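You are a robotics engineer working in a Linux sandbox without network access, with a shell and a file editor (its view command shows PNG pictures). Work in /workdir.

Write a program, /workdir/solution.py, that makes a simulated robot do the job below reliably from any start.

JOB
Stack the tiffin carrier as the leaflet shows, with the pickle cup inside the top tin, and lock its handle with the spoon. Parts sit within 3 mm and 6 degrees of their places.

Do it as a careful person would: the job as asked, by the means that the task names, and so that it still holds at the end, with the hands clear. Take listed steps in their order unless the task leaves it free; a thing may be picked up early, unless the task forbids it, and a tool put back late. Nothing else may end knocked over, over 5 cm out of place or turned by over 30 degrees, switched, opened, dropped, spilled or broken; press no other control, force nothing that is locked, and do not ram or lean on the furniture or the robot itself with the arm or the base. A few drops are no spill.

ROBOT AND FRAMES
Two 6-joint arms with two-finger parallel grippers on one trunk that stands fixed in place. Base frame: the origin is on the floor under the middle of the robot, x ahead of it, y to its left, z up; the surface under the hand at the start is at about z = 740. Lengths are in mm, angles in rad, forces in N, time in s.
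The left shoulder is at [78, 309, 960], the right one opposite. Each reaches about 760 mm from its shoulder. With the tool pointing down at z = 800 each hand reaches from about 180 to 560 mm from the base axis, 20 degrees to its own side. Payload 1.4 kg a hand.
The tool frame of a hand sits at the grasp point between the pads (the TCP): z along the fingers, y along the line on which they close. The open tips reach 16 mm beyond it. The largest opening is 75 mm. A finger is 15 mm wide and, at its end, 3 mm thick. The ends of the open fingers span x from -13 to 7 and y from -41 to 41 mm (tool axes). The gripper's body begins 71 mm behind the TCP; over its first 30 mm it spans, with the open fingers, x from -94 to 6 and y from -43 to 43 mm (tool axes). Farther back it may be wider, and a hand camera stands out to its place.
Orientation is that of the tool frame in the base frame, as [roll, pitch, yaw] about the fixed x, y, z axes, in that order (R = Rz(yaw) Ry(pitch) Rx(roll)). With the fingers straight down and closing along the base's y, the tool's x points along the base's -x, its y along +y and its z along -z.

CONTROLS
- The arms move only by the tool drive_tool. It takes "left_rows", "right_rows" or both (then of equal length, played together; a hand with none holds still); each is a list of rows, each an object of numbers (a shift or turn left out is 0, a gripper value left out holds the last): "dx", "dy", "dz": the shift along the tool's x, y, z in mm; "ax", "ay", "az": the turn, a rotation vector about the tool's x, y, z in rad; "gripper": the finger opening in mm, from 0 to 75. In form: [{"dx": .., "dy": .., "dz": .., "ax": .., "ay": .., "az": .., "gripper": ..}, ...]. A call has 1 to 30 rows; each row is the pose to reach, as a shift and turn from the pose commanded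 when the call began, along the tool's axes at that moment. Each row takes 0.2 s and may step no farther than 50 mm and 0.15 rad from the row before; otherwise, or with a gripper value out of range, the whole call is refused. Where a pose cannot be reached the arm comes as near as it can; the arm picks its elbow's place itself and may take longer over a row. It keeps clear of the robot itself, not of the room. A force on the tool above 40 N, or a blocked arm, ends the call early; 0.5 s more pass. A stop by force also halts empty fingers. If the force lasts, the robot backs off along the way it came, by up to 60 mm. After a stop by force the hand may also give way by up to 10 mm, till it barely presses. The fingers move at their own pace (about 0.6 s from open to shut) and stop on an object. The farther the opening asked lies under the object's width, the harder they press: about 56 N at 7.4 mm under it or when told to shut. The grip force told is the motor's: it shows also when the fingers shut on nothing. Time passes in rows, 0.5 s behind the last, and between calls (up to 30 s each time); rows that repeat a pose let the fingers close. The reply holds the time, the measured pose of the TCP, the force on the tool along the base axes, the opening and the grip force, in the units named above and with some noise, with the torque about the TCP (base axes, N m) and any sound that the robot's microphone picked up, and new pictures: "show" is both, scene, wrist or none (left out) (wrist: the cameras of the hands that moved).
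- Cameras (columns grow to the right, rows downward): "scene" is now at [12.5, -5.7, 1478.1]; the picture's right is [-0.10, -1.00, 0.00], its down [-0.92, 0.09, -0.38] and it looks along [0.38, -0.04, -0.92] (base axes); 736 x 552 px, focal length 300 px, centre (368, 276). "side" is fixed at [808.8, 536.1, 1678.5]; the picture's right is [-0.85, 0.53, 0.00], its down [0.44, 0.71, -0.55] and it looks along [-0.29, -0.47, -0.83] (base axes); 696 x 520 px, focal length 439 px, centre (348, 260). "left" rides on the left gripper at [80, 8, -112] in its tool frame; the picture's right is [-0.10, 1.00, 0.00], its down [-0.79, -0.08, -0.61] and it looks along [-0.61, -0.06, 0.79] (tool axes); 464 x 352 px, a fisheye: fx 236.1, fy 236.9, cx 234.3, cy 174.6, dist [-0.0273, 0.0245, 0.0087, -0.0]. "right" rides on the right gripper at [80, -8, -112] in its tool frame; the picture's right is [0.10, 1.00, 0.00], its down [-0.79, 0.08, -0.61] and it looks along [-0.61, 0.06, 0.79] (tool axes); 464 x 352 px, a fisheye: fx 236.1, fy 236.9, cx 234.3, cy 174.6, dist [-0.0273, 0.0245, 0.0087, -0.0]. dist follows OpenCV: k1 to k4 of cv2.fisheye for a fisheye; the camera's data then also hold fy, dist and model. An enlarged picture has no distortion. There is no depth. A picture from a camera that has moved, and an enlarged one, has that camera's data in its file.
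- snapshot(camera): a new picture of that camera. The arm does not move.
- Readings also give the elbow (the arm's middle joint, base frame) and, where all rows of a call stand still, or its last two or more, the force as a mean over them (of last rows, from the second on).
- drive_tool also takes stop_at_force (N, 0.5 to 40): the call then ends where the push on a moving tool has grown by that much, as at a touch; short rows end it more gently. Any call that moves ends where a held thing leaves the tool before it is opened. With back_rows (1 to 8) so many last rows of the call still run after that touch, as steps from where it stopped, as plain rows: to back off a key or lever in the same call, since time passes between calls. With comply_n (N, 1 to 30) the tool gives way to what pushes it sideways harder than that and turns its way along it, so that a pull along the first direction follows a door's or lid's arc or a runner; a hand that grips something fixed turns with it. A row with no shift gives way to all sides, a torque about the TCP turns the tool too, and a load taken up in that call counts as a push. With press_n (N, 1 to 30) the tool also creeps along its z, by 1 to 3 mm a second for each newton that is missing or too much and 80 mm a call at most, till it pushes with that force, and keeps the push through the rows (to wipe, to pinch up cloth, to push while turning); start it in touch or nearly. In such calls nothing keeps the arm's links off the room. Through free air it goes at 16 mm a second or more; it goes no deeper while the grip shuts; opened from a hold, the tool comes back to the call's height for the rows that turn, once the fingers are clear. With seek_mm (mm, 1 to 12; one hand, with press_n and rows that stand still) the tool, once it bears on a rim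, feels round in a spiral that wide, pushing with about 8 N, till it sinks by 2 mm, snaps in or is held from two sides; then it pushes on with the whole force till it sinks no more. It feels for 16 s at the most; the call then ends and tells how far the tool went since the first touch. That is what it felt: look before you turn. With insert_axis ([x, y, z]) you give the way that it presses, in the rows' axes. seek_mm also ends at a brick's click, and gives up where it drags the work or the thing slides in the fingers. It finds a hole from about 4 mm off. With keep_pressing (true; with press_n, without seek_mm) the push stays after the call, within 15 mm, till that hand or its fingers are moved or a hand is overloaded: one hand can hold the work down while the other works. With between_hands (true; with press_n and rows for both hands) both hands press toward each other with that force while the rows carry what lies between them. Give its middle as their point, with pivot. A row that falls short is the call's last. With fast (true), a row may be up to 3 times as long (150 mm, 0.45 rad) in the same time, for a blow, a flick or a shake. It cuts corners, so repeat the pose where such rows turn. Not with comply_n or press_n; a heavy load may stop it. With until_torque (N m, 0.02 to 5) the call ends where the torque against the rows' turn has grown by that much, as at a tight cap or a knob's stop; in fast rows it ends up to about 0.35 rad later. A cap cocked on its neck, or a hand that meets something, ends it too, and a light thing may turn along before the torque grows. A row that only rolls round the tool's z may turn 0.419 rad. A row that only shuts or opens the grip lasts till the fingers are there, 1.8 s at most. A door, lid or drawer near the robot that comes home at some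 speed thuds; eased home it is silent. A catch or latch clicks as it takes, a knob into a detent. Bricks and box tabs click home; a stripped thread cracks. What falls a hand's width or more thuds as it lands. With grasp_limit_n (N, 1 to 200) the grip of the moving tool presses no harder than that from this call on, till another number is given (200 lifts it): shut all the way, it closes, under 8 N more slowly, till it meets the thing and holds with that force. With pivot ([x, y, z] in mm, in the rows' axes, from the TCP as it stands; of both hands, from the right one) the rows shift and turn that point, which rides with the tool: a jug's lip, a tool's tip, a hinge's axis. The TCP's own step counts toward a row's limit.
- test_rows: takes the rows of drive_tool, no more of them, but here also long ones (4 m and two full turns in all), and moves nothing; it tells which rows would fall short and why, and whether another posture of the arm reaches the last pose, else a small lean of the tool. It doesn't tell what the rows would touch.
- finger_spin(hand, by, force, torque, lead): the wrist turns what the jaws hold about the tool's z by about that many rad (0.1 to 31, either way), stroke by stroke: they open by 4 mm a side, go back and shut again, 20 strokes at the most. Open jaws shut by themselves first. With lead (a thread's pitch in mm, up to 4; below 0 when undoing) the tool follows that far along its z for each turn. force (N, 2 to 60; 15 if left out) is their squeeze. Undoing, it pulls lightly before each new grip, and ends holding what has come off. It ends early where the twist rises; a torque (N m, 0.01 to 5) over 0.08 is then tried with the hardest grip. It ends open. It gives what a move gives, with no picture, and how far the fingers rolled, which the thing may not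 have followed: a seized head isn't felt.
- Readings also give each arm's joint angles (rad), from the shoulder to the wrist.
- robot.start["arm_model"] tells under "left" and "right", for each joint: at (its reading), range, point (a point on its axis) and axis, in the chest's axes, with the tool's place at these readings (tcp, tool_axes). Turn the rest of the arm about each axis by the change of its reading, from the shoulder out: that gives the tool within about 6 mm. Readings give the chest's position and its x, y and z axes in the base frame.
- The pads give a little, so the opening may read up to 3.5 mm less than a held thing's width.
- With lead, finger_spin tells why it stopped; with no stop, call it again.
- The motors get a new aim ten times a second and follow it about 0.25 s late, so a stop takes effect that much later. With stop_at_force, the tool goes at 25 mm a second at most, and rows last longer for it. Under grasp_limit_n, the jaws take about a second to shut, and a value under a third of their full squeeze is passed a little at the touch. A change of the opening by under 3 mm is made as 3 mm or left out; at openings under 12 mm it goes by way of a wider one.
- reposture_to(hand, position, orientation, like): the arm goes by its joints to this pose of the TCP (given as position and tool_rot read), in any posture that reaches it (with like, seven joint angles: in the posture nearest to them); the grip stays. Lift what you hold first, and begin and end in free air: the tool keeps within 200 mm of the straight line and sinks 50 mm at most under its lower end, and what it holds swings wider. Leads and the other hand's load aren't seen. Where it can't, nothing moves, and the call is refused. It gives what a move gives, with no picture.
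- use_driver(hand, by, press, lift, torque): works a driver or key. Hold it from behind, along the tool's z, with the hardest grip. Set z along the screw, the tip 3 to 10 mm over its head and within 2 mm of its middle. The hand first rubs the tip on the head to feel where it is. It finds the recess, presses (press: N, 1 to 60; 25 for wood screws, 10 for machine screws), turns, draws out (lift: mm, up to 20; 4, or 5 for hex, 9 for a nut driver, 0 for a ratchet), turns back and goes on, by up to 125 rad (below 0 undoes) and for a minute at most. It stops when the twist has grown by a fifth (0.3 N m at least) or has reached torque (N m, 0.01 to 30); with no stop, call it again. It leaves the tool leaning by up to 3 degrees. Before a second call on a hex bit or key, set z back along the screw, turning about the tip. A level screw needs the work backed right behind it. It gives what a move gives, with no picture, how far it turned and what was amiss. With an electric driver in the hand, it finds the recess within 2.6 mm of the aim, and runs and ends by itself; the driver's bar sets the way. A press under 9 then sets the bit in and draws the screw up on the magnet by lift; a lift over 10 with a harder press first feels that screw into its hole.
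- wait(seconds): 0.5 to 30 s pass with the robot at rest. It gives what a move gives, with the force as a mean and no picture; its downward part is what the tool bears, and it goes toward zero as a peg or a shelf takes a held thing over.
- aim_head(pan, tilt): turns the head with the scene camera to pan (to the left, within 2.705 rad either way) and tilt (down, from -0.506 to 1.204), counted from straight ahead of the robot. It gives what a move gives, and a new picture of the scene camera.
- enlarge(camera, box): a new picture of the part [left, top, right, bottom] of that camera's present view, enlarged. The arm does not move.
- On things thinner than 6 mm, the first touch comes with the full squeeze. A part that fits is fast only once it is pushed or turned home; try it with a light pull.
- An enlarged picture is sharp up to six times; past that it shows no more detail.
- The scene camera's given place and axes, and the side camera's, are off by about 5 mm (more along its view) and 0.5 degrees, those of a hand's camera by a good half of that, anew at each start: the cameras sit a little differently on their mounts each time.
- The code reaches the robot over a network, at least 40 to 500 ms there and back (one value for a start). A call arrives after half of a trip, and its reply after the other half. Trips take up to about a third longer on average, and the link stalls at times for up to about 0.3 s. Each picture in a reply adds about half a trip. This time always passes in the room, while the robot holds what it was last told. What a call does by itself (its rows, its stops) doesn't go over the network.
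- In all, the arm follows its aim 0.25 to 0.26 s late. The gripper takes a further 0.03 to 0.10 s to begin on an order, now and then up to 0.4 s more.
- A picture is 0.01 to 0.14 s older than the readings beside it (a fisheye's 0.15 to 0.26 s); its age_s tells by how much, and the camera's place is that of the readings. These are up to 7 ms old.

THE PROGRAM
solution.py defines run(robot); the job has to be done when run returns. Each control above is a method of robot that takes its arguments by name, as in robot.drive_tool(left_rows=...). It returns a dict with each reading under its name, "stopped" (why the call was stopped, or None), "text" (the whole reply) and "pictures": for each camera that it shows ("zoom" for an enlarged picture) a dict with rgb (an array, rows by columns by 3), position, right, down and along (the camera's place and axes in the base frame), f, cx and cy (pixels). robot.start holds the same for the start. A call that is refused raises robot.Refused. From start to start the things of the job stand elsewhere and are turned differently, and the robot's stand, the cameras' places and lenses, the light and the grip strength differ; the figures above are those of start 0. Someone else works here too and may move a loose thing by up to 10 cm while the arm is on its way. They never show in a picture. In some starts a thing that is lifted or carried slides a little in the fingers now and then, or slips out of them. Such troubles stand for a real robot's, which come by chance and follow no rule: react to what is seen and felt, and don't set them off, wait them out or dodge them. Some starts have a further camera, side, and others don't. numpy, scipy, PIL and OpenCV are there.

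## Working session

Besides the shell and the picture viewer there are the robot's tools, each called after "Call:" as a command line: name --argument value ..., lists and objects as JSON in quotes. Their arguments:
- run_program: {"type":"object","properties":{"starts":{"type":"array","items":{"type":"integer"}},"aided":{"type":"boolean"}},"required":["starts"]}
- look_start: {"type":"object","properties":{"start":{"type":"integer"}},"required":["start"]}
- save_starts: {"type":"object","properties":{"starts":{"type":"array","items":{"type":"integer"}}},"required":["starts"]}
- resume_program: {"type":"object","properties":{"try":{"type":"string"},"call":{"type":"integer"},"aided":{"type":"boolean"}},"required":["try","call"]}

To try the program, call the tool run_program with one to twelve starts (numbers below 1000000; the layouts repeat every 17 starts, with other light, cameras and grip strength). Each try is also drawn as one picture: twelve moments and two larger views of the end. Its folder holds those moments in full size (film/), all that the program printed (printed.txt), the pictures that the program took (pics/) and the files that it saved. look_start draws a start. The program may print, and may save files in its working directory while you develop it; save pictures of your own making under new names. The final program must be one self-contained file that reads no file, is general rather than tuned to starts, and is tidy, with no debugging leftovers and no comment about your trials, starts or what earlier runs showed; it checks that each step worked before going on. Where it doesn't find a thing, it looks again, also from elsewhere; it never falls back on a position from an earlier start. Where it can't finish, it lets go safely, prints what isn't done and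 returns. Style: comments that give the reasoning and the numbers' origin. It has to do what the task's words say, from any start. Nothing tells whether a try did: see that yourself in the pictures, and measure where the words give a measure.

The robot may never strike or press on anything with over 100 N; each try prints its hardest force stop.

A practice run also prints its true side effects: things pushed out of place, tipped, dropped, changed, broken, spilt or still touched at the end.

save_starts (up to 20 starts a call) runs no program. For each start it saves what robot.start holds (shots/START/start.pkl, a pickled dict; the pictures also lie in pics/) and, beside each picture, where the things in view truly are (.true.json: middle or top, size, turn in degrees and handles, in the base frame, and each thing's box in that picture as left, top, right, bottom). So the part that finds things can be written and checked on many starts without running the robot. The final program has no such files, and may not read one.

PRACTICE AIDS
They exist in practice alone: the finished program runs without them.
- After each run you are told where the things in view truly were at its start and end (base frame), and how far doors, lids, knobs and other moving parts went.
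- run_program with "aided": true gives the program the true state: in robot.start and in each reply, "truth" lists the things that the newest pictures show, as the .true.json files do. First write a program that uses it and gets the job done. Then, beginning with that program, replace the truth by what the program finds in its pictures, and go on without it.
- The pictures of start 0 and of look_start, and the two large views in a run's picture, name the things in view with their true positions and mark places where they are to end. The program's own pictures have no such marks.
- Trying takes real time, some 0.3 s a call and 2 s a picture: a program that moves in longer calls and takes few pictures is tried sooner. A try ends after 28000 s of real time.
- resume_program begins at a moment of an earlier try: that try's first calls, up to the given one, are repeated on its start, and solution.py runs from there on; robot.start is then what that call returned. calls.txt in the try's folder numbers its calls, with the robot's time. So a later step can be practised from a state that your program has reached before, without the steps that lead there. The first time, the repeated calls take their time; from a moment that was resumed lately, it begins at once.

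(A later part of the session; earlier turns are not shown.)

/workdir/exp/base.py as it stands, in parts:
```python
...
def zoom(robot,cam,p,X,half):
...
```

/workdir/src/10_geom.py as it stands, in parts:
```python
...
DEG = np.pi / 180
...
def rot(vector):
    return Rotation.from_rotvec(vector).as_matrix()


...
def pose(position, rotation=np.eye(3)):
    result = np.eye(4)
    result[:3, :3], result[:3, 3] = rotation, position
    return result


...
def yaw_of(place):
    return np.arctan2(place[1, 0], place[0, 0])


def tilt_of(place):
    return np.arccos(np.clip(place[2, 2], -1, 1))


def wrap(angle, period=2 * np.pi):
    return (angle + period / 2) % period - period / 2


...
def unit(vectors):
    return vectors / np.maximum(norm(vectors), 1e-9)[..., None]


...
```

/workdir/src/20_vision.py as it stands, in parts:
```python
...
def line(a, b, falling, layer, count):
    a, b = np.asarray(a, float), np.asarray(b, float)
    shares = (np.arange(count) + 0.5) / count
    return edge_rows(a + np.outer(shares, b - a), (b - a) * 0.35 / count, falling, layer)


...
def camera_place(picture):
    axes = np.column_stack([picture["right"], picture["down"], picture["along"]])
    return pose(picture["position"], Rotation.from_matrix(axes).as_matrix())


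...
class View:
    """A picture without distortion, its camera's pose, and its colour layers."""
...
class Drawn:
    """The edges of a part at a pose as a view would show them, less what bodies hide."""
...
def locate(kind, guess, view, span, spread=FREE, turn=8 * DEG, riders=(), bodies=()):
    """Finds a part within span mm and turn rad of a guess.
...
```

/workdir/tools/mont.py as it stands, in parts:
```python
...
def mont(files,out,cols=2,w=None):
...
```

```bash
cd /workdir && cat src/30_plan.py src/40_arm.py
```

```text
# ---------------------------------------------------------------- planning
# The gripper's shape, in tool axes, is from the task's figures and from side views: a
# finger is a triangle with a 12 mm tip at z = 16, upright on its +x side and slanting on
# the other, and it thickens from 3 mm at the tip to 26 mm at its root.


def finger_section(z):
    """A finger's least x and its thickness at this z."""
    return (np.interp(z, (-64, -50, -31, 16), (-94, -90, -50, -7)),
            np.interp(z, (-55, -12, 16), (26, 8, 3)))


def corners(middle, half):
    return np.add(middle, np.multiply(half, list(itertools.product((-1, 1), repeat=3))))


def drum(radius, low, high, middle=(0, 0, 0)):
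    return np.vstack([ring(radius, z, 0, count=20)[:, :3] for z in (low, high)]) + middle


def gripper_balls(opening):
    """Spheres (x, y, z, radius) that fill the gripper and its camera."""
    balls = []
    for z in (13, 6, -2, -11, -21, -32, -44, -56):
        back, thickness = finger_section(z)
        radius = max(thickness / 2, 3)
        for x in np.linspace(back + radius, 5 - radius, int((5 - back) / (1.2 * radius + 5)) + 1):
            balls += [(x, s * (opening + thickness) / 2, z, radius) for s in (-1, 1)]
    balls += [(x, y, -79, 14) for x in np.linspace(-83, -5, 6) for y in (-30, -10, 10, 30)]
    balls += [(-44, 0, z, 32) for z in (-110, -135, -166)]
    balls += [(x, 0, -124, 11) for x in range(-5, 75, 14)] + [(89, 0, -124, 25)]
    return np.array(balls, float)


def gripper_bodies(opening, fingers_only=False):
    """Convex bodies, 2 mm oversize, that cover the gripper in a picture."""
    bodies = []
    for s, levels in itertools.product((-1, 1), ((18, -12), (-12, -31), (-31, -50, -66))):
        bodies.append(np.array([(x, s * y, z) for z in levels
                                for x in (finger_section(z)[0] - 2, 7)
                                for y in (opening / 2 - 1, opening / 2 + 2 + finger_section(z)[1])]))
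    bodies.append(corners((-44, 0, -79), (52, 46, 15)))
    if not fingers_only:
        bodies += [drum(33, -200, -90, (-44, 0, 0)), corners((30, 0, -124), (50, 13, 8)),
                   corners((89, 0, -124), (20, 24, 20))]
    return bodies


def part_body(kind):
    """Points whose hull holds the part."""
    if kind == "handle":
        return np.vstack([corners((0, 0, 1.5), (71, 14, 1.5)), corners((0, 0, 23), (9, 32, 23))])
    if kind == "spoon":
        return np.vstack([corners((0, 0, 0), (100, 2.5, 2.5)), corners((79, 0, -2), (15, 14, 3))])
    body = drum(RADIUS[kind], 0, HEIGHT[kind])
    if kind == "tin":
        return np.vstack([body, corners((0, 0, 36), (64, 11, 7))])
    if kind == "frame":
        return np.vstack([body, corners((0, 0, POST_TOP), (60, 7, 0))])
    return body


def part_balls(kind):
    if kind == "spoon":
        return np.array([(x, 0, 0, 12 if x > 60 else 4) for x in np.linspace(-96, 88, 12)])
    if kind == "handle":
        return np.array([(x, y, 5, 6) for x in np.linspace(-66, 66, 9) for y in (-9, 9)]
                        + [(0, y, z, 10) for y in (-24, 24) for z in (10, 36)])
    points = [drum(RADIUS[kind] - 6, 7, max(HEIGHT[kind] - 7, 7)), [(0, 0, 7)]]
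    if kind == "tin":
        points.append(corners((0, 0, 36), (58, 5, 0))[::2])
    if kind == "frame":
        points.append([(x, 0, z) for x in (-POST_X, POST_X) for z in range(30, 180, 20)])
    return np.pad(np.vstack(points), ((0, 0), (0, 1)), constant_values=7.0)


def moved_balls(place, balls):
    return np.column_stack([apply(place, balls[:, :3]), balls[:, 3]])


class Solid:
    """An obstacle: a box, or with a bore an upright tube (bore 0: a cylinder)."""

    def __init__(self, place, middle, half, bore=None):
        self.place, self.half, self.bore = place @ pose(middle), np.array(half, float), bore

    def distance(self, points):
        local = np.abs((points - self.place[:3, 3]) @ self.place[:3, :3])
        if self.bore is None:
            beyond = local - self.half
        else:
            radius = np.hypot(local[..., 0], local[..., 1])
            wall = np.maximum(radius - self.half[0], self.bore - radius)
            beyond = np.stack([wall, local[..., 2] - self.half[2]], axis=-1)
        return norm(np.maximum(beyond, 0)) + np.minimum(beyond.max(axis=-1), 0)


def block(x0, x1, y0, y1, z0, z1):
    low, high = np.array([x0, y0, z0]), np.array([x1, y1, z1])
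    return Solid(np.eye(4), (low + high) / 2, (high - low) / 2)


def part_solids(kind, place):
    if kind == "handle":
        return [Solid(place, (0, 0, 1.5), (71, 14, 1.5)), Solid(place, (0, 0, 23), (9, 32, 23))]
    if kind == "spoon":
        return [Solid(place, (0, 0, -8), (100, 20, 14))]  # with the rest under it
    radius, half = RADIUS[kind], HEIGHT[kind] / 2
    solids = [Solid(place, Z * half, (radius, radius, half), 53 if kind == "tin" else 0)]
    for s in (-1, 1):
        if kind == "tin":
            solids.append(Solid(place, (59 * s, 0, 36), (5, 11, 7)))
        if kind == "frame":
            solids.append(Solid(place, (POST_X * s, 0, POST_TOP / 2), (1.5, 7, POST_TOP / 2)))
    return solids


# The robot's mounting plate, head column and arm feet, from the head camera's pictures.
ROBOT = [block(-80, 154, -440, 440, 785, 854), Solid(np.eye(4), (0, 0, 1200), (50, 50, 400), 0)]
ROBOT += [Solid(np.eye(4), foot, (50, 50, 120), 0) for foot in ARM_FOOT.values()]


def clearance(tools, balls, solids):
    """Least gap, up to 60 mm, between the balls and the obstacles at each tool pose."""
    points, radii = apply(tools, balls[:, :3]), balls[:, 3]
    # Fingertips and held parts may come right down to the table; larger balls may not.
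    gaps = (points[..., 2] - radii - TABLE + np.where(radii < 13, 25, 0)).min(axis=1)
    middles = points.mean(axis=1)
    extent = (norm(balls[:, :3] - balls[:, :3].mean(axis=0)) + radii).max()
    for solid in solids:
        near = solid.distance(middles) < extent + 60
        if near.any():
            gaps[near] = np.minimum(gaps[near], (solid.distance(points[near]) - radii).min(axis=1))
    return np.minimum(gaps, 60)


class Grasp:
    """The tool's pose in a part's axes, the width that it grips, and the opening round it."""

    def __init__(self, point, depth, yaw, lean, width, opening, cost=0.0, roll=0.0):
        """The fingers' lowest corner lies depth under the point, their overlap centred on it."""
        axes = tool_axes(yaw, lean, roll)
        down, ahead = np.array([np.sin(lean), 0, np.cos(lean)]), np.array(
            [np.cos(lean), 0, -np.sin(lean)])
        outline = np.array([(5, 0, -64), (5, 0, 16), (-7, 0, 16), (-50, 0, -31)], float)
        rise = (outline[1] - outline) @ down
        middle = (np.interp(depth, rise[1::-1], outline[1::-1] @ ahead)
                  + np.interp(depth, rise[1:], outline[1:] @ ahead)) / 2
        self.pad = middle * ahead + (outline[1] @ down - depth) * down
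        self.tool = pose(point - axes @ self.pad, axes)
        self.up = -down  # the way out, in tool axes
        self.width, self.opening, self.cost = width, opening, cost


def grasps_of(kind):
    """Ways to hold a part, each with a cost; a strong lean is for reach only."""
    def leans(*degrees, best=15):
        return [(d * DEG, ((d - best) / 22) ** 2) for d in degrees]

    grasps = []
    if kind == "tin":  # by the wall, clear of the lugs
        for angle, side, way, (lean, cost) in itertools.product(
                np.arange(50, 131, 10) * DEG, (-1, 1), (-1, 1), leans(0, 10, 20, 30, 40, 50)):
            point = np.array([54 * np.cos(angle), 54 * side * np.sin(angle), 41])
            grasps.append(Grasp(point, 15, side * angle + way * np.pi / 2, lean, 3.2, 22, cost))
    elif kind == "frame":  # by a post, under its window
        for side, way, (lean, cost) in itertools.product(
                (-1, 1), (-1, 1), leans(0, 10, 20, 30, 40, 50)):
            grasps.append(Grasp(np.array([POST_X * side, 0, 150]), 16, way * np.pi / 2, lean,
                                2.7, 24, cost))
    elif kind == "lid":  # by the knob
        for yaw, (lean, cost) in itertools.product(
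                np.arange(0, 360, 15) * DEG, leans(0, 10, 20, 30, 38, best=0)):
            grasps.append(Grasp(Z * 10.5, 5.5, yaw, lean, 18.4, 36, cost))
    elif kind == "cup":  # across
        for yaw, (lean, cost) in itertools.product(
                np.arange(0, 360, 15) * DEG, leans(0, 10, 20, 30, 38)):
            grasps.append(Grasp(Z * 19, 8, yaw, lean, 44.5, 60, cost))
    elif kind == "handle":  # by the top of the arch, across it or from end to end
        for way, (lean, cost) in itertools.product((-1, 1), leans(0, 10, 20, 30, 40, best=10)):
            for y in (-14, 0, 14):
                grasps.append(Grasp(np.array([0, y, 40]), 9, way * np.pi / 2, lean, 17.5, 38,
                                    cost + abs(y) / 40))
            grasps.append(Grasp(Z * 39, 8, (way + 1) * np.pi / 2, lean, 63.5, 75, cost + 2))
    else:  # the spoon, by the neck or mid-shank; rolled where the robot's plate is in the way
        for (x, yaw, extra), roll, (lean, cost) in itertools.product(
                ((51.5, np.pi, 0), (10, np.pi, 1), (10, 0, 1)), np.arange(-45, 46, 7.5),
                leans(0, 15, 30, 38, best=30)):
            grasps.append(Grasp(X * x, 5, yaw, lean, 4.5, 16,
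                                cost + extra + (roll / 25) ** 2, roll * DEG))
    return grasps


GRASPS = {kind: grasps_of(kind) for kind in HEIGHT}
LEAST_ROOM, LEAST_GAP = 0.14, 6.0  # rad to a joint's end, mm to an obstacle


def strain(hand, sweeps, balls, solids, straight=0.2):
    """Cost of each of many short moves (moves, poses, 4, 4); infinite where one can't be made.

    The tool is up to 6 degrees from where it reads, so joints need room left to correct that;
    straight is the elbow bend that counts as the end of the reach.
    """
    room = np.minimum(joint_room(hand, sweeps),
                      joints_for(hand, sweeps)[..., 2] - straight).min(axis=1)
    cost = np.full(len(sweeps), np.inf)
    able = room > LEAST_ROOM
    if able.any():
        gap = clearance(sweeps[able].reshape(-1, 4, 4), balls, solids)
        gap = gap.reshape(able.sum(), -1).min(axis=1)
        cost[able] = np.where(gap > LEAST_GAP, 3 * np.exp((LEAST_ROOM - room[able]) / 0.09)
                              + 4 * np.exp((LEAST_GAP - np.maximum(gap, 0)) / 6), np.inf)
    return cost


def grasp_strain(hand, grasps, place, solids, rise, straight=0.2):
    """Cost of each grasp for going straight down on a part at this place from rise above it."""
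    cost = np.full(len(grasps), np.inf)
    for opening in {g.opening for g in grasps}:
        chosen = [i for i, g in enumerate(grasps) if g.opening == opening]
        sweeps = np.array([[grasps[i].tool @ pose(grasps[i].up * share * rise)
                            for share in (0, 0.3, 0.65, 1)] for i in chosen])
        cost[chosen] = strain(hand, place @ sweeps, gripper_balls(opening), solids, straight)
    return cost


def swung(hand, a, b, count):
    """Poses from a to b that swing round the arm's foot, which keeps them in its reach."""
    ends = []
    for tool in (a, b):
        wrist = apply(tool, WRIST_IN_TOOL[None])[0] - ARM_FOOT[hand]
        swing = np.arctan2(wrist[1], wrist[0])
        angles = Rotation.from_matrix(rot(-Z * swing) @ tool[:3, :3] @ FINGERS_DOWN).as_euler("ZXY")
        ends.append([swing, norm(wrist[:2]), wrist[2], *angles])
    swing, out, up, yaw, roll, pitch = np.linspace(*ends, count).T
    axes = Rotation.from_euler("ZXY", np.c_[yaw + swing, roll, pitch]).as_matrix() @ FINGERS_DOWN
    tools = np.tile(np.eye(4), (count, 1, 1))
    tools[:, :3, :3] = axes
    tools[:, :3, 3] = (ARM_FOOT[hand] + np.c_[out * np.cos(swing), out * np.sin(swing), up]
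                       - axes @ WRIST_IN_TOOL)
    return tools


def effort(tools):
    """Running length of a chain of poses, a radian counting as 300 mm."""
    turns = rotvec(tools[1:, :3, :3] @ np.swapaxes(tools[:-1, :3, :3], 1, 2))
    steps = np.maximum(norm(np.diff(tools[:, :3, 3], axis=0)), 300 * norm(turns))
    return np.r_[0, np.cumsum(steps)]


def route(hand, start, goal, balls, solids):
    """A chain of poses from start to goal, raised and drawn in where it must be, or None."""
    def leg(a, b):
        return swung(hand, a, b, int(effort(swung(hand, a, b, 5))[-1] / 12) + 2)

    def detours(end):
        inward = unit((ARM_FOOT[hand] - end[:3, 3]) * [1, 1, 0])
        rises = {0} | {z - end[2, 3] for z in (860, 920, 975, 1010) if z > end[2, 3]}
        ways = [leg(end, shifted(end, Z * up + inward * back))
                for up in sorted(rises) for back in (0, 60, 130, 220, -60)]
        gap = min(clearance(end[None], balls, solids)[0], 20) - 4
        return [way for way in ways if joint_room(hand, way).min() > room
                and clearance(way, balls, solids).min() > gap]

    room = min(joint_room(hand, np.array([start, goal])).min() - 0.02, 0.05)
    pairs = sorted(itertools.product(detours(start), detours(goal)),
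                   key=lambda p: sum(norm(a[:3, 3] - b[:3, 3]) for a, b in (
                       (start, p[0][-1]), (p[0][-1], p[1][-1]), (p[1][-1], goal))))
    best, best_gap = None, 8.0
    for leaving, arriving in pairs:
        middle = leg(leaving[-1], arriving[-1])
        if joint_room(hand, middle).min() > room:
            gap = clearance(middle, balls, solids).min()
            if gap > best_gap:
                best, best_gap = np.concatenate([leaving, middle, arriving[::-1]]), gap + 1
            if gap > 26:  # covers the arm's sag and the cameras' error together
                break
    return best


# ------------------------------------------------------------------- robot


class Setback(Exception):
    """A step didn't go as planned; the job looks again and tries anew."""


class Arm:
    """One arm: turns poses into rows, and lands where it should in spite of joint friction."""

    # Friction leaves each joint anywhere in a dead band round its aim. A swing that dies
    # away through that band centres them all, to about 0.4 mm at the tool. The elbow swings
    # against the shoulder so that the tool itself barely moves.
    SWINGS = np.r_[np.repeat([1.4, -1.2, 1.0, -0.8, 0.6], 2), 0]
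    SWING_SIGNS = np.array([1, 1, -1, 1, 1, 1])

    def __init__(self, rig, hand):
        self.rig, self.hand = rig, hand
        self.aim = self.tool  # the commanded pose, from which rows count
        self.sag = np.zeros(6)  # aim less reading, by joint, with the friction centred
        self.dead_band = np.full(6, 0.005)
        self.lens_shift = np.zeros(3)  # where the camera truly sits, from its told place

    @property
    def tool(self):
        reply = self.rig.reply
        return pose(reply[self.hand + "_position"],
                    Rotation.from_euler("xyz", reply[self.hand + "_tool_rot"]).as_matrix())

    @property
    def opening(self):
        return self.rig.reply[self.hand + "_opening"]

    def play(self, tools, opening=None, **options):
        """Runs through poses, a row each; returns why it ended early, or None."""
        for first in range(0, len(tools), 30):
            batch = np.array(tools[first:first + 30])
            rows = [dict(zip(("dx", "dy", "dz", "ax", "ay", "az"),
                             np.r_[step[:3, 3], rotvec(step[:3, :3])].tolist()))
                    for step in inv(self.aim) @ batch]
            if opening is not None:
                rows[0]["gripper"] = float(opening)
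            reply = self.rig.robot.drive_tool(**{self.hand + "_rows": rows}, **options)
            self.rig.reply, self.aim = reply, batch[-1]
            if reply["stopped"] or "out of reach" in reply["text"]:
                self.aim = self.tool
                return reply["stopped"] or "out of reach"
        return None

    def paced(self, chain, stride):
        """Rows along a chain of poses, stride mm apart at most, starting and ending gently."""
        along = effort(chain)
        count = int(np.ceil(along[-1] / stride))
        steps = np.ones(count + 1) if count < 2 else np.r_[0.4, np.ones(count - 1), 0.55, 0.25]
        rows = []
        for length in np.cumsum(steps) / steps.sum() * along[-1]:
            index = np.interp(length, along, np.arange(len(chain)))
            low = min(int(index), len(chain) - 2)
            rows.append(between(chain[low], chain[low + 1], index - low))
        return rows

    def aims_for(self, tools):
        joints = np.clip(joints_for(self.hand, tools) + self.sag, JOINT_LOW, JOINT_HIGH)
        return tools_at(self.hand, joints)

    def follow(self, chain, stride, opening=None, settle=False, touching=False, **options):
        """Moves so that the readings follow the chain; returns why it ended early, or None."""
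        rows = self.paced(np.concatenate([self.aim[None], self.aims_for(chain)]), stride)
        joints = joints_for(self.hand, rows[-1])
        if settle:
            swings = joints + np.outer(self.SWINGS, self.dead_band * self.SWING_SIGNS)
            rows += list(tools_at(self.hand, np.clip(swings, JOINT_LOW, JOINT_HIGH)))
        stopped = self.play(rows, opening, **options)
        if settle and not stopped and not touching:
            self.sag += 0.7 * (joints - joints_for(self.hand, self.tool) - self.sag)
        return stopped

    def glide(self, target, stride=15, **options):
        """A straight move, which by default ends with the friction centred."""
        return self.follow(target[None], stride, **{"settle": True, **options})

    def grip(self, opening, **options):
        return self.play([self.aim] * 3, opening, **options)

    def measure_dead_band(self):
        """Comes up to the present aim from either side and sees how far each joint lags."""
        joints, stops = joints_for(self.hand, self.aim), []
        for side in (1, -1):
            offsets = np.outer([0.035, 0.035, 0.02, 0.01, 0.004, 0], side * self.SWING_SIGNS)
            self.play(tools_at(self.hand, joints + offsets))
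            stops.append(joints_for(self.hand, self.tool))
        self.dead_band = np.clip(np.abs(stops[0] - stops[1]) / 2, 0.002, 0.025)


class Rig:
    """The robot: its arms, its last readings, and enlarged views from its cameras."""

    def __init__(self, robot):
        self.robot, self.reply = robot, robot.start
        self.arms = {hand: Arm(self, hand) for hand in ARM_FOOT}
        self.lenses = dict(robot.start["pictures"])
        self.mounts = {hand: inv(arm.tool) @ camera_place(self.lenses[hand])
                       for hand, arm in self.arms.items()}
        self.head_fix = np.eye(4)  # from the head camera's told pose to its true one

    def overview(self):
        picture = self.lenses["scene"] = self.robot.snapshot(camera="scene")["pictures"]["scene"]
        return View(picture, camera_place(picture) @ self.head_fix)

    def camera(self, name):
        if name == "scene":
            return camera_place(self.lenses[name]) @ self.head_fix
        return self.arms[name].tool @ self.mounts[name]

    def enlarged(self, name, points, margin):
        """A view that holds the points with margin mm round them."""
        lens = self.lenses[name]
        local = apply(inv(self.camera(name)), points)
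        local = (local[:, None] + margin * np.array([X, -X, Y, -Y])).reshape(-1, 3)
        if name == "scene":
            offsets = local[:, :2] / local[:, 2:]
        else:  # the fisheye's radius grows with the angle, to within a percent
            offsets = unit(local[:, :2]) * np.arctan2(norm(local[:, :2]), local[:, 2])[:, None]
        pixels = offsets * lens["f"] + [lens["cx"], lens["cy"]]
        size = np.array(lens["rgb"].shape[1::-1])
        # Undone, the fisheye's outermost columns would swamp the rest of the picture.
        border = np.array([0 if name == "scene" else 30, 0])
        low = np.clip(pixels.min(axis=0), border, size - border - 40)
        high = np.clip(pixels.max(axis=0), low + 40, size - border)
        picture = self.robot.enlarge(camera=name, box=np.r_[low, high].tolist())["pictures"]["zoom"]
        place = camera_place(picture)
        if name == "scene":
            return View(picture, place @ self.head_fix)
        arm = self.arms[name]
        return View(picture, shifted(place, arm.tool[:3, :3] @ arm.lens_shift))
```

View /workdir/start0/pics/000_scene.png

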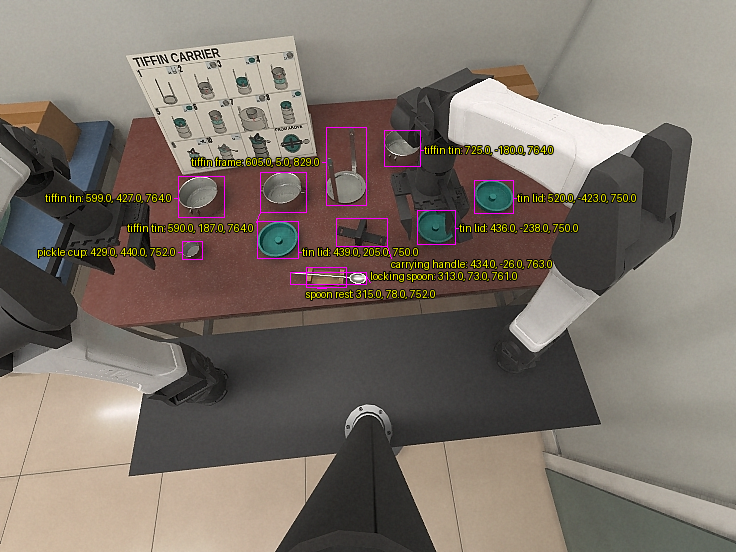

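```bash
cd /workdir && cat exp/e7.py tools/v.py tools/mont.py tools/t_cand.py; ls runs/010_start0 runs/010_start0/pics; cat shots/0/pics/*scene.true.json | head -c 3000; ls view | head -80
```

```text
import pickle,time,re
np.set_printoptions(precision=1,suppress=True,linewidth=170)
N={'tiffin frame':'frame','tiffin tin':'tin','tin lid':'lid','pickle cup':'cup','carrying handle':'handle','locking spoon':'spoon'}
def run(robot):
    rig=Rig(robot);pl=Plan(rig.overview());tb=pl.table_bounds();out={'views':[]}
    for h,arm in rig.arms.items():
        s=1 if h=='left' else -1
        a=s*np.arcsin(np.clip((abs(tb[3 if s>0 else 2])-335)/304,0.2,0.9))
        T=pose(ARM_FOOT[h]+[200*np.cos(a),200*np.sin(a),30],tool_axes(a,0))
        arm.measure_dead_band();print(h,arm.dead_band*1000)
        v=rig.enlarged(h,apply(arm.tool,corners((0,0,-10),(5,55,26))),6);out[h]=(v.rgb.astype(np.float16),v.f,v.centre,inv(arm.tool)@v.place,arm.opening)
        arm.follow(swung(h,arm.tool,T,20),40)
    pl=Plan(rig.overview());print(np.array(tb),np.array(pl.table_bounds()),np.array(pl.tall_things(pl.table_bounds())).tolist())
    for t in robot.start['truth']:
        k=N.get(t['name'])
        if k:
            P=level((*t['centre'][:2],761 if k=='spoon' else 740),t['yaw']*DEG)
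            v=rig.enlarged('scene',apply(P,part_body(k)),35);out['views'].append((k,P))
    pickle.dump(out,open('out.pkl','wb'))
    if abs(robot.start['truth'][0]['centre'][0]-434)<1:
      arm=rig.arms['right'];arm.follow(swung('right',arm.tool,pose([340,-160,990],tool_axes(1,.3)),20),40,opening=16)
      arm.measure_dead_band();print(arm.dead_band*1000)
      for yaw,lean,roll,z,y in [(90,30,0,772,-100),(90,30,15,772,-100),(90,30,22,772,-100),(90,30,30,770,-100),(90,30,45,768,-100),(90,30,30,770,160),(90,0,15,772,-100),(90,0,30,770,-100),(0,10,0,790,-60),(0,20,0,790,-60),(0,0,0,760,-200),(0,0,0,760,-300),(60,0,0,760,-300),(60,20,0,760,-300)]:
        xs=np.arange(300,155,-5.)
        P=np.array([pose([340,y,950],tool_axes(yaw*DEG,lean*DEG,roll*DEG))]+[pose([x,y,z],tool_axes(yaw*DEG,lean*DEG,roll*DEG)) for x in xs])
        rows=[dict(zip(['dx','dy','dz','ax','ay','az'],map(float,[*D[:3,3],*rotvec(D[:3,:3])]))) for D in inv(arm.aim)@P]
        t=robot.test_rows(right_rows=rows)['text']
        m=re.search(r'\(row (\d+): ([^;]*)',t);c=clearance(P,gripper_balls(16),ROBOT)
        print(yaw,lean,roll,z,y,(xs[int(m[1])-2].item(),m[2][-12:],c[int(m[1])-2:int(m[1])]) if m else (t,c.min()))
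import json,cv2,numpy as np
from scipy.ndimage import map_coordinates
from scipy.optimize import least_squares
np.set_printoptions(precision=2,suppress=True,linewidth=170)
class V:
    def __init__(s,f):
        j=json.load(open(f[:-4]+'.json'));s.j=j;s.bgr=cv2.imread(f);s.p=np.array(j['position']);s.R=np.array([j['right'],j['down'],j['along']]).T
        s.f=j['f'];s.c=np.array([j['cx'],j['cy']])-.5
    def pr(s,X):
        d=(np.asarray(X,float)-s.p)@s.R;return d[...,:2]/d[...,2:]*s.f+s.c
    def on(s,uv,z):
        d=s.R@np.r_[(np.array(uv)-s.c)/s.f,1];return s.p+d*(z-s.p[2])/d[2]
    def rect(s,o,a,b,ra,rb,k,grid=5):
        u=np.arange(ra[0],ra[1],1/k);v=np.arange(rb[1],rb[0],-1/k)
        X=np.array(o)+u[None,:,None]*np.array(a)+v[:,None,None]*np.array(b)
        m=s.pr(X).astype(np.float32);im=cv2.remap(s.bgr,m[...,0],m[...,1],cv2.INTER_CUBIC)
        ov=im.copy()
        for g in range(int(np.ceil(ra[0]/grid))*grid,int(ra[1])+1,grid):
            x=int(round((g-ra[0])*k));cv2.line(ov,(x,0),(x,9999),(0,255,255),1)
        for g in range(int(np.ceil(rb[0]/grid))*grid,int(rb[1])+1,grid):
            y=int(round((rb[1]-g)*k));cv2.line(ov,(0,y),(9999,y),(0,255,255),1)
        im=cv2.addWeighted(im,.8,ov,.2,0)
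        for g in range(int(np.ceil(ra[0]/grid/2))*grid*2,int(ra[1])+1,grid*2): cv2.putText(im,str(g),(int((g-ra[0])*k),10),0,.35,(0,255,255))
        for g in range(int(np.ceil(rb[0]/grid/2))*grid*2,int(rb[1])+1,grid*2): cv2.putText(im,str(g),(0,int((rb[1]-g)*k)),0,.35,(0,255,255))
        return im
    def circle(s,c,r,sign,free='xyr',span=(12,6,3,2),ang=None,ch=1):
        c=np.array(c,float);a=np.radians(np.arange(0,360,2.) if ang is None else ang);e=np.c_[np.cos(a),np.sin(a),0*a]
        g=cv2.GaussianBlur(s.bgr[...,ch].astype(np.float32),(0,0),.6)
        for sp in span:
            P=s.pr(c+r*e);t=s.pr(c+r*e+.1*np.c_[-e[:,1],e[:,0],0*a])-P;n=np.c_[-t[:,1],t[:,0]];n/=np.linalg.norm(n,axis=1)[:,None]
            n*=np.sign(((s.pr(c+(r+.1)*e)-P)*n).sum(1))[:,None]
            k=np.arange(-sp,sp+.01,.1);Q=P[:,None]+k[None,:,None]*n[:,None]
            I=map_coordinates(g,[Q[...,1],Q[...,0]],order=3,mode='nearest');G=-sign*np.gradient(I,axis=1)
            E=P+k[G.argmax(1)][:,None]*n
            def un(x):
                d=dict(zip(free,x));return c+[d.get('x',0),d.get('y',0),d.get('z',0)],r+d.get('r',0)
            def res(x):
                cc,rr=un(x);return ((s.pr(cc+rr*e)-E)*n).sum(1)
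            o=least_squares(res,np.zeros(len(free)),loss='cauchy',f_scale=sp/6);c,r=un(o.x)
        return c,r,np.median(abs(o.fun))
import sys,cv2,numpy as np
def mont(files,out,cols=2,w=None):
    ims=[cv2.imread(f) if isinstance(f,str) else f for f in files]
    w=w or ims[0].shape[1]; h=int(w*0.75)
    o=[]
    for f,i in zip(files,ims):
        s=min(w/i.shape[1],h/i.shape[0])
        j=cv2.resize(i,None,fx=s,fy=s,interpolation=cv2.INTER_AREA if s<1 else cv2.INTER_CUBIC)[:h,:w]
        c=np.zeros((h,w,3),np.uint8); c[:j.shape[0],:j.shape[1]]=j
        if isinstance(f,str): cv2.putText(c,f.split('/')[-1][:-4],(3,12),0,0.4,(0,255,255),1)
        o.append(c)
    while len(o)%cols: o.append(np.zeros((h,w,3),np.uint8))
    cv2.imwrite(out,np.vstack([np.hstack(o[i:i+cols]) for i in range(0,len(o),cols)]))
if __name__=='__main__':
    mont(sys.argv[4:],sys.argv[1],int(sys.argv[2]),int(sys.argv[3]))
import pickle,json,time,glob
exec(open('src/10_geom.py').read()+open('src/20_vision.py').read())
N={'tiffin frame':'tin','tiffin tin':'tin','tin lid':'lid','pickle cup':'cup','carrying handle':'handle','locking spoon':'spoon','spoon rest':'rest'}
for i in range(17,34):
    s=pickle.load(open(f'shots/{i}/start.pkl','rb'));p=s['pictures']['scene'];T=json.load(open(f'shots/{i}/pics/000_scene.true.json'))['things']
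    t0=time.time();pl=Plan(View(p,camera_place(p)));o=''
    for k,n in (('tin',6),('lid',5),('cup',3),('handle',2),('rest',2),('spoon',2)):
        o+=' | '+k+':'
        for c in pl.candidates(k,n):
            d=min((np.hypot(*(c[:2,3]-t['centre'][:2])),t['yaw']) for t in T if N.get(t['name'])==k)
            o+=' X' if d[0]>45 else ' %d'%d[0]+('/%d'%(wrap(yaw_of(c)/DEG-d[1],360 if k=='spoon' else 180)) if k in('handle','rest','spoon') else '')
    print(i,o,'%.1fs'%(time.time()-t0))
runs/010_start0:
calls.txt
film
film.png
out.pkl
pics
printed.txt
solution.py

runs/010_start0/pics:
000_left.json
000_left.png
000_right.json
000_right.png
000_scene.json
000_scene.png
000_side.json
000_side.png
001_scene.json
001_scene.png
004_zoom.json
004_zoom.png
009_zoom.json
009_zoom.png
012_scene.json
012_scene.png
013_zoom.json
013_zoom.png
014_zoom.json
014_zoom.png
015_zoom.json
015_zoom.png
016_zoom.json
016_zoom.png
017_zoom.json
017_zoom.png
018_zoom.json
018_zoom.png
019_zoom.json
019_zoom.png
020_zoom.json
020_zoom.png
021_zoom.json
021_zoom.png
022_zoom.json
022_zoom.png
{"time_s": 0.0, "things": [{"name": "tiffin frame", "centre": [605.0, 5.0, 829.0], "size": [120.0, 120.0, 177.0], "yaw": -32.0, "tilt": 0, "foot_top_z": [740.0, 917.0], "box": [326, 127, 366, 205]}, {"name": "tiffin tin", "centre": [590.0, 187.0, 764.0], "size": [128.0, 110.0, 48.0], "yaw": -99.0, "tilt": 0, "foot_top_z": [740.0, 788.0], "box": [260, 172, 306, 212]}, {"name": "tin lid", "centre": [439.0, 205.0, 750.0], "size": [110.0, 110.0, 20.0], "yaw": -80.0, "tilt": 0, "foot_top_z": [740.0, 760.0], "box": [257, 221, 298, 258]}, {"name": "tiffin tin", "centre": [725.0, -180.0, 764.0], "size": [128.0, 110.0, 48.0], "yaw": -38.0, "tilt": 0, "foot_top_z": [740.0, 788.0], "box": [384, 130, 420, 166]}, {"name":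 "tin lid", "centre": [436.0, -238.0, 750.0], "size": [110.0, 110.0, 20.0], "yaw": -95.0, "tilt": 0, "foot_top_z": [740.0, 760.0], "box": [417, 210, 455, 244]}, {"name": "tiffin tin", "centre": [599.0, 427.0, 764.0], "size": [128.0, 110.0, 48.0], "yaw": 172.0, "tilt": 0, "foot_top_z": [740.0, 788.0], "box": [178, 176, 224, 217]}, {"name": "tin lid", "centre": [520.0, -423.0, 750.0], "size": [110.0, 110.0, 20.0], "yaw": 80.0, "tilt": 0, "foot_top_z": [740.0, 760.0], "box": [474, 180, 513, 213]}, {"name": "pickle cup", "centre": [429.0, 440.0, 752.0], "size": [46.0, 45.0, 23.0], "yaw": -163.0, "tilt": 0, "foot_top_z": [740.0, 763.0], "box": [182, 241, 202, 259]}, {"name": "carrying handle", "centre": [434.0, -26.0, 763.0], "size": [142.0, 64.0, 46.0], "yaw": -111.0, "tilt": 0, "foot_top_z": [740.0, 786.0], "box": [336, 218, 387, 246]}, {"name": "locking spoon", "centre": [313.0, 73.0, 761.0], "size": [200.0, 28.0, 8.0], "yaw": -101.0, "tilt": 15, "foot_top_z": [754.0, 768.0], "box": [290, 272, 366, 284]}, {"name": "spoon rest", "centre": [315.0, 78.0, 752.0], "size": [100.0, 40.0, 24.0], "yaw": -101.0, "tilt": 0, "foot_top_z": [740.0, 764.0], "box": [306, 267, 346, 287]}]}a.png
b.png
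```

View /workdir/runs/006_start4/pics/016_zoom.png

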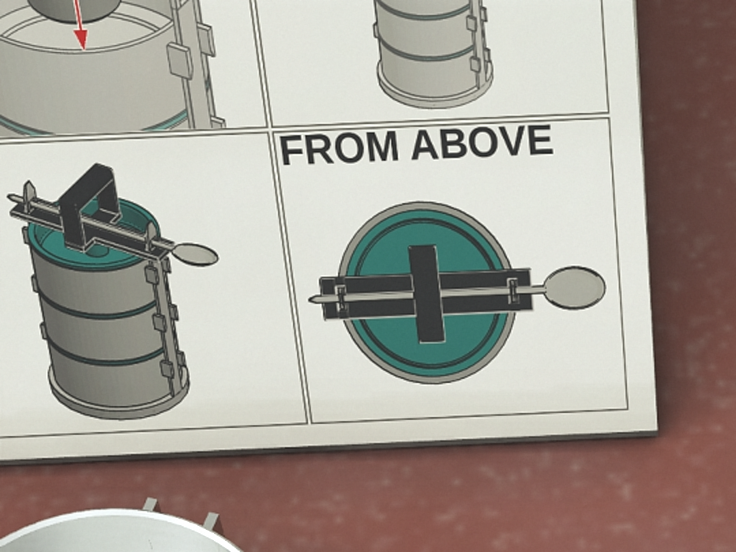

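```bash
cd /workdir && cat > tools/lib.py <<'EOF'
import pickle,json,time,glob,sys,os
os.chdir('/workdir')
for f in sorted(glob.glob('src/[1-3]*.py')): exec(compile(open(f).read(),f,'exec'))
np.set_printoptions(precision=1,suppress=True,linewidth=190)
sys.path.insert(0,'tools')
from mont import mont
def load(f):
    j=json.load(open(f[:-4]+'.json'));j['rgb']=cv2.imread(f)[...,::-1].copy();return j
def view_of(f):
    p=load(f);return View(p,camera_place(p))
def overlay(view,kind,place,bodies=(),im=None,k=1,col=(0,255,0)):
    if im is None:
        im=np.clip(view.rgb[...,::-1]*1.2,0,255).astype(np.uint8).copy()
        if k!=1: im=cv2.resize(im,None,fx=k,fy=k,interpolation=cv2.INTER_CUBIC)
    d=Drawn(kind,place,view,bodies)
    for p,a in zip(d.pixels,d.along):
        q=lambda x:tuple(np.rint(((x+.5)*k-.5)*16).astype(int).tolist())
        cv2.line(im,q(p-a*.6),q(p+a*.6),col,1,cv2.LINE_AA,4)
    return im
EOF
cat > tools/t_fit.py <<'EOF'
exec(open('/workdir/tools/lib.py').read())
kinds=sys.argv[1].split(',')
ims=[]
for d in sorted(glob.glob('runs/010_*')):
    out=pickle.load(open(d+'/out.pkl','rb'));zs=sorted(glob.glob(d+'/pics/*zoom.png'))[2:]
    for (k,P),f in zip(out['views'],zs):
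        if k not in kinds: continue
        v=view_of(f);t=time.process_time()
        fit=locate(k,P,v,25,(50,50,20,.6*DEG,.6*DEG,.3),turn=90*DEG if k in('tin','frame') else 8*DEG)
        print(d[9:],k,fit.place[:3,3]-P[:3,3],'yaw %.1f tilt %.1f share %.2f seen %.2f  %.2fs'%(wrap(yaw_of(fit.place)-yaw_of(P),np.pi)/DEG,tilt_of(fit.place)/DEG,fit.share,fit.seen,time.process_time()-t))
        ims.append(overlay(v,k,fit.place))
mont(ims[:6],'view/a.png',3,600)
EOF
python3 tools/t_fit.py frame
```

```text
start0 frame [ 8.6 -1.7 -7. ] yaw 0.1 tilt 0.5 share 0.94 seen 0.94  0.27s
start1 frame [-8.3  0.5 -1.9] yaw 0.3 tilt 0.4 share 0.85 seen 0.85  0.25s
start19 frame [ -9.2 -10.1  11.9] yaw -0.3 tilt 0.3 share 0.91 seen 0.91  0.23s
start20 frame [-5.7  1.4  0.4] yaw -0.2 tilt 0.3 share 0.94 seen 0.94  0.23s
start22 frame [ 4.9 -8.4  0.3] yaw -0.4 tilt 0.2 share 0.92 seen 0.92  0.22s
start23 frame [  6.7 -14.5  -2.2] yaw -0.6 tilt 0.5 share 0.91 seen 0.91  0.22s
start26 frame [-1.3 -6.1  6.5] yaw -0.3 tilt 0.4 share 0.90 seen 0.90  0.23s
start29 frame [ 6.5  1.4 -7.3] yaw -0.1 tilt 0.1 share 0.92 seen 0.92  0.23s
start32 frame [ 2.1 -1.   5.5] yaw 0.4 tilt 0.4 share 0.94 seen 0.94  0.22s
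start8 frame [-1.6  0.6 -3.2] yaw 0.4 tilt 0.3 share 0.87 seen 0.87  0.23s
```

View /workdir/view/a.png

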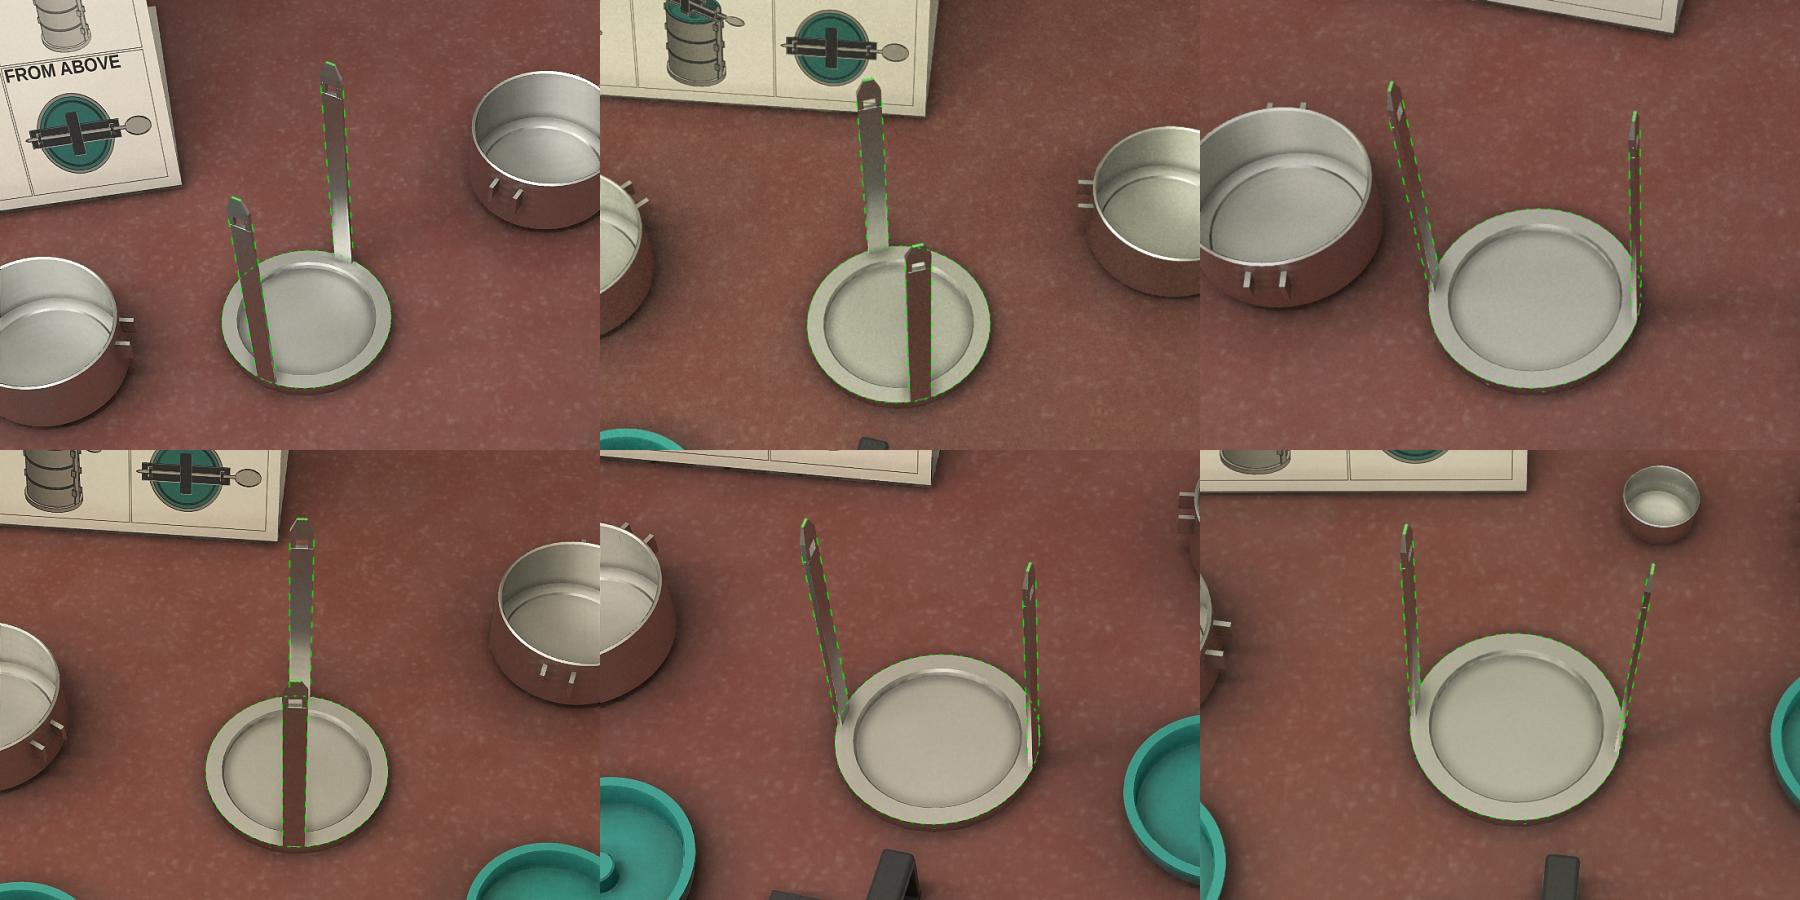

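```bash
cd /workdir && cat > tools/t_fit2.py <<'EOF'
exec(open('/workdir/tools/lib.py').read())
from scipy.optimize import least_squares
res={};ims={}
for d in sorted(glob.glob('runs/010_*')):
    out=pickle.load(open(d+'/out.pkl','rb'));zs=sorted(glob.glob(d+'/pics/*zoom.png'))[2:];R=[]
    for (k,P),f in zip(out['views'],zs):
        v=view_of(f)
        if k=='spoon': P=P@pose((0,0,0),rot(X*15*DEG))
        fit=locate(k,P,v,25,(50,50,20,.6*DEG,.6*DEG,.3),turn=90*DEG if k in('tin','frame') else 8*DEG)
        R.append((k,P,fit,v));ims.setdefault(k,[]).append((fit.share,overlay(v,k,fit.place)))
    G=[r for r in R if r[0] in('tin','lid','frame') and r[2].share>.7];eye=v.eye
    def tf(x): return pose(eye+x[:3],rot(x[3:]))@pose(-eye)
    def rr(x,r):
        e=(tf(x)@r[2].place)[:3,3]-r[1][:3,3];s=unit(r[1][:3,3]-eye);l=unit(np.cross(Z,s));return np.array([e@l,e@np.cross(s,l),e@s])
    x=least_squares(lambda x:np.concatenate([rr(x,r)*[1,1,.4] for r in G]+[x[:3]/15]),np.zeros(6),loss='soft_l1').x
    print(d,x[:3],x[3:]/DEG)
    for r in R: res.setdefault(r[0],[]).append([*rr(x,r),wrap(yaw_of(tf(x)@r[2].place)-yaw_of(r[1]),np.pi)/DEG,r[2].share*100])
for k,v in res.items():
    v=np.array(v);print(k,'med',np.median(v,0),'mad',1.48*np.median(abs(v-np.median(v,0)),0),'min',v.min(0),'max',v.max(0))
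mont([sorted(ims[k],key=lambda t:t[0])[i][1] for i in(0,1) for k in('tin','lid','cup','handle','spoon')],'view/a.png',5,400)
EOF
python3 tools/t_fit2.py
```

```text
runs/010_start0 [-11.8  -2.1   3.6] [ 0.5 -0.3 -0.1]
runs/010_start1 [-4.8 -1.9 -5.3] [ 0.4 -1.  -0.5]
runs/010_start19 [  7.6   5.4 -13.1] [ 0.3 -0.2  0.1]
runs/010_start20 [-1.1  6.8 -2. ] [-0.2 -0.4 -0.5]
runs/010_start22 [-8.1  6.2 -0.7] [ 0.1 -0.2  0.2]
runs/010_start23 [-10.7  10.6   0.4] [ 0.2 -0.3  0.3]
runs/010_start26 [-1.4  6.2 -7.7] [ 0.2 -0.2 -0.3]
runs/010_start29 [-13.7  -1.8   2.6] [ 0.1 -0.6 -0. ]
runs/010_start32 [ 2.6  0.1 -1.9] [ 0.1  0.3 -0. ]
runs/010_start8 [-6.9 -0.4  0.3] [ 0.2 -0.5 -0.4]
frame med [ 0.3  0.6 -0.6 -0.2 91.5] mad [0.3 0.3 1.1 0.2 2.3] min [-0.4  0.1 -1.8 -0.7 85. ] max [ 1.   1.2  0.6  0.3 94.3]
tin med [ 0.1 -0.1  0.7 -0.  90.4] mad [0.5 0.3 1.1 0.6 5.3] min [-0.8 -1.1 -1.9 -1.4 84.4] max [ 0.6  0.6  2.4  0.9 96.8]
lid med [-0.   0.5  4.4  0.4 75.3] mad [0.6 0.6 7.3 2.3 8.2] min [-1.6 -0.9 -7.2 -3.6 48.9] max [ 1.   2.5 23.5  4.7 85. ]
cup med [  0.1   0.3  -4.9  -0.5 100. ] mad [0.1 1.  4.4 2.5 0. ] min [ -0.1  -0.7 -10.   -6.6  35.6] max [  0.7   2.1  10.6   6.4 100. ]
handle med [ 0.9 -0.4  1.   0.3 65.8] mad [0.6 0.3 1.4 0.3 2.5] min [-0.5 -0.8 -3.7 -0.2 58.6] max [ 1.5  0.1  2.1  0.7 68.1]
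spoon med [ 0.7  0.2 -4.2 -0.4 82.1] mad [ 0.6  0.5  4.1  0.6 14.1] min [-2.2 -1.4 -9.8 -1.1 27.9] max [ 1.7  0.6 17.5  0.1 92.3]
```

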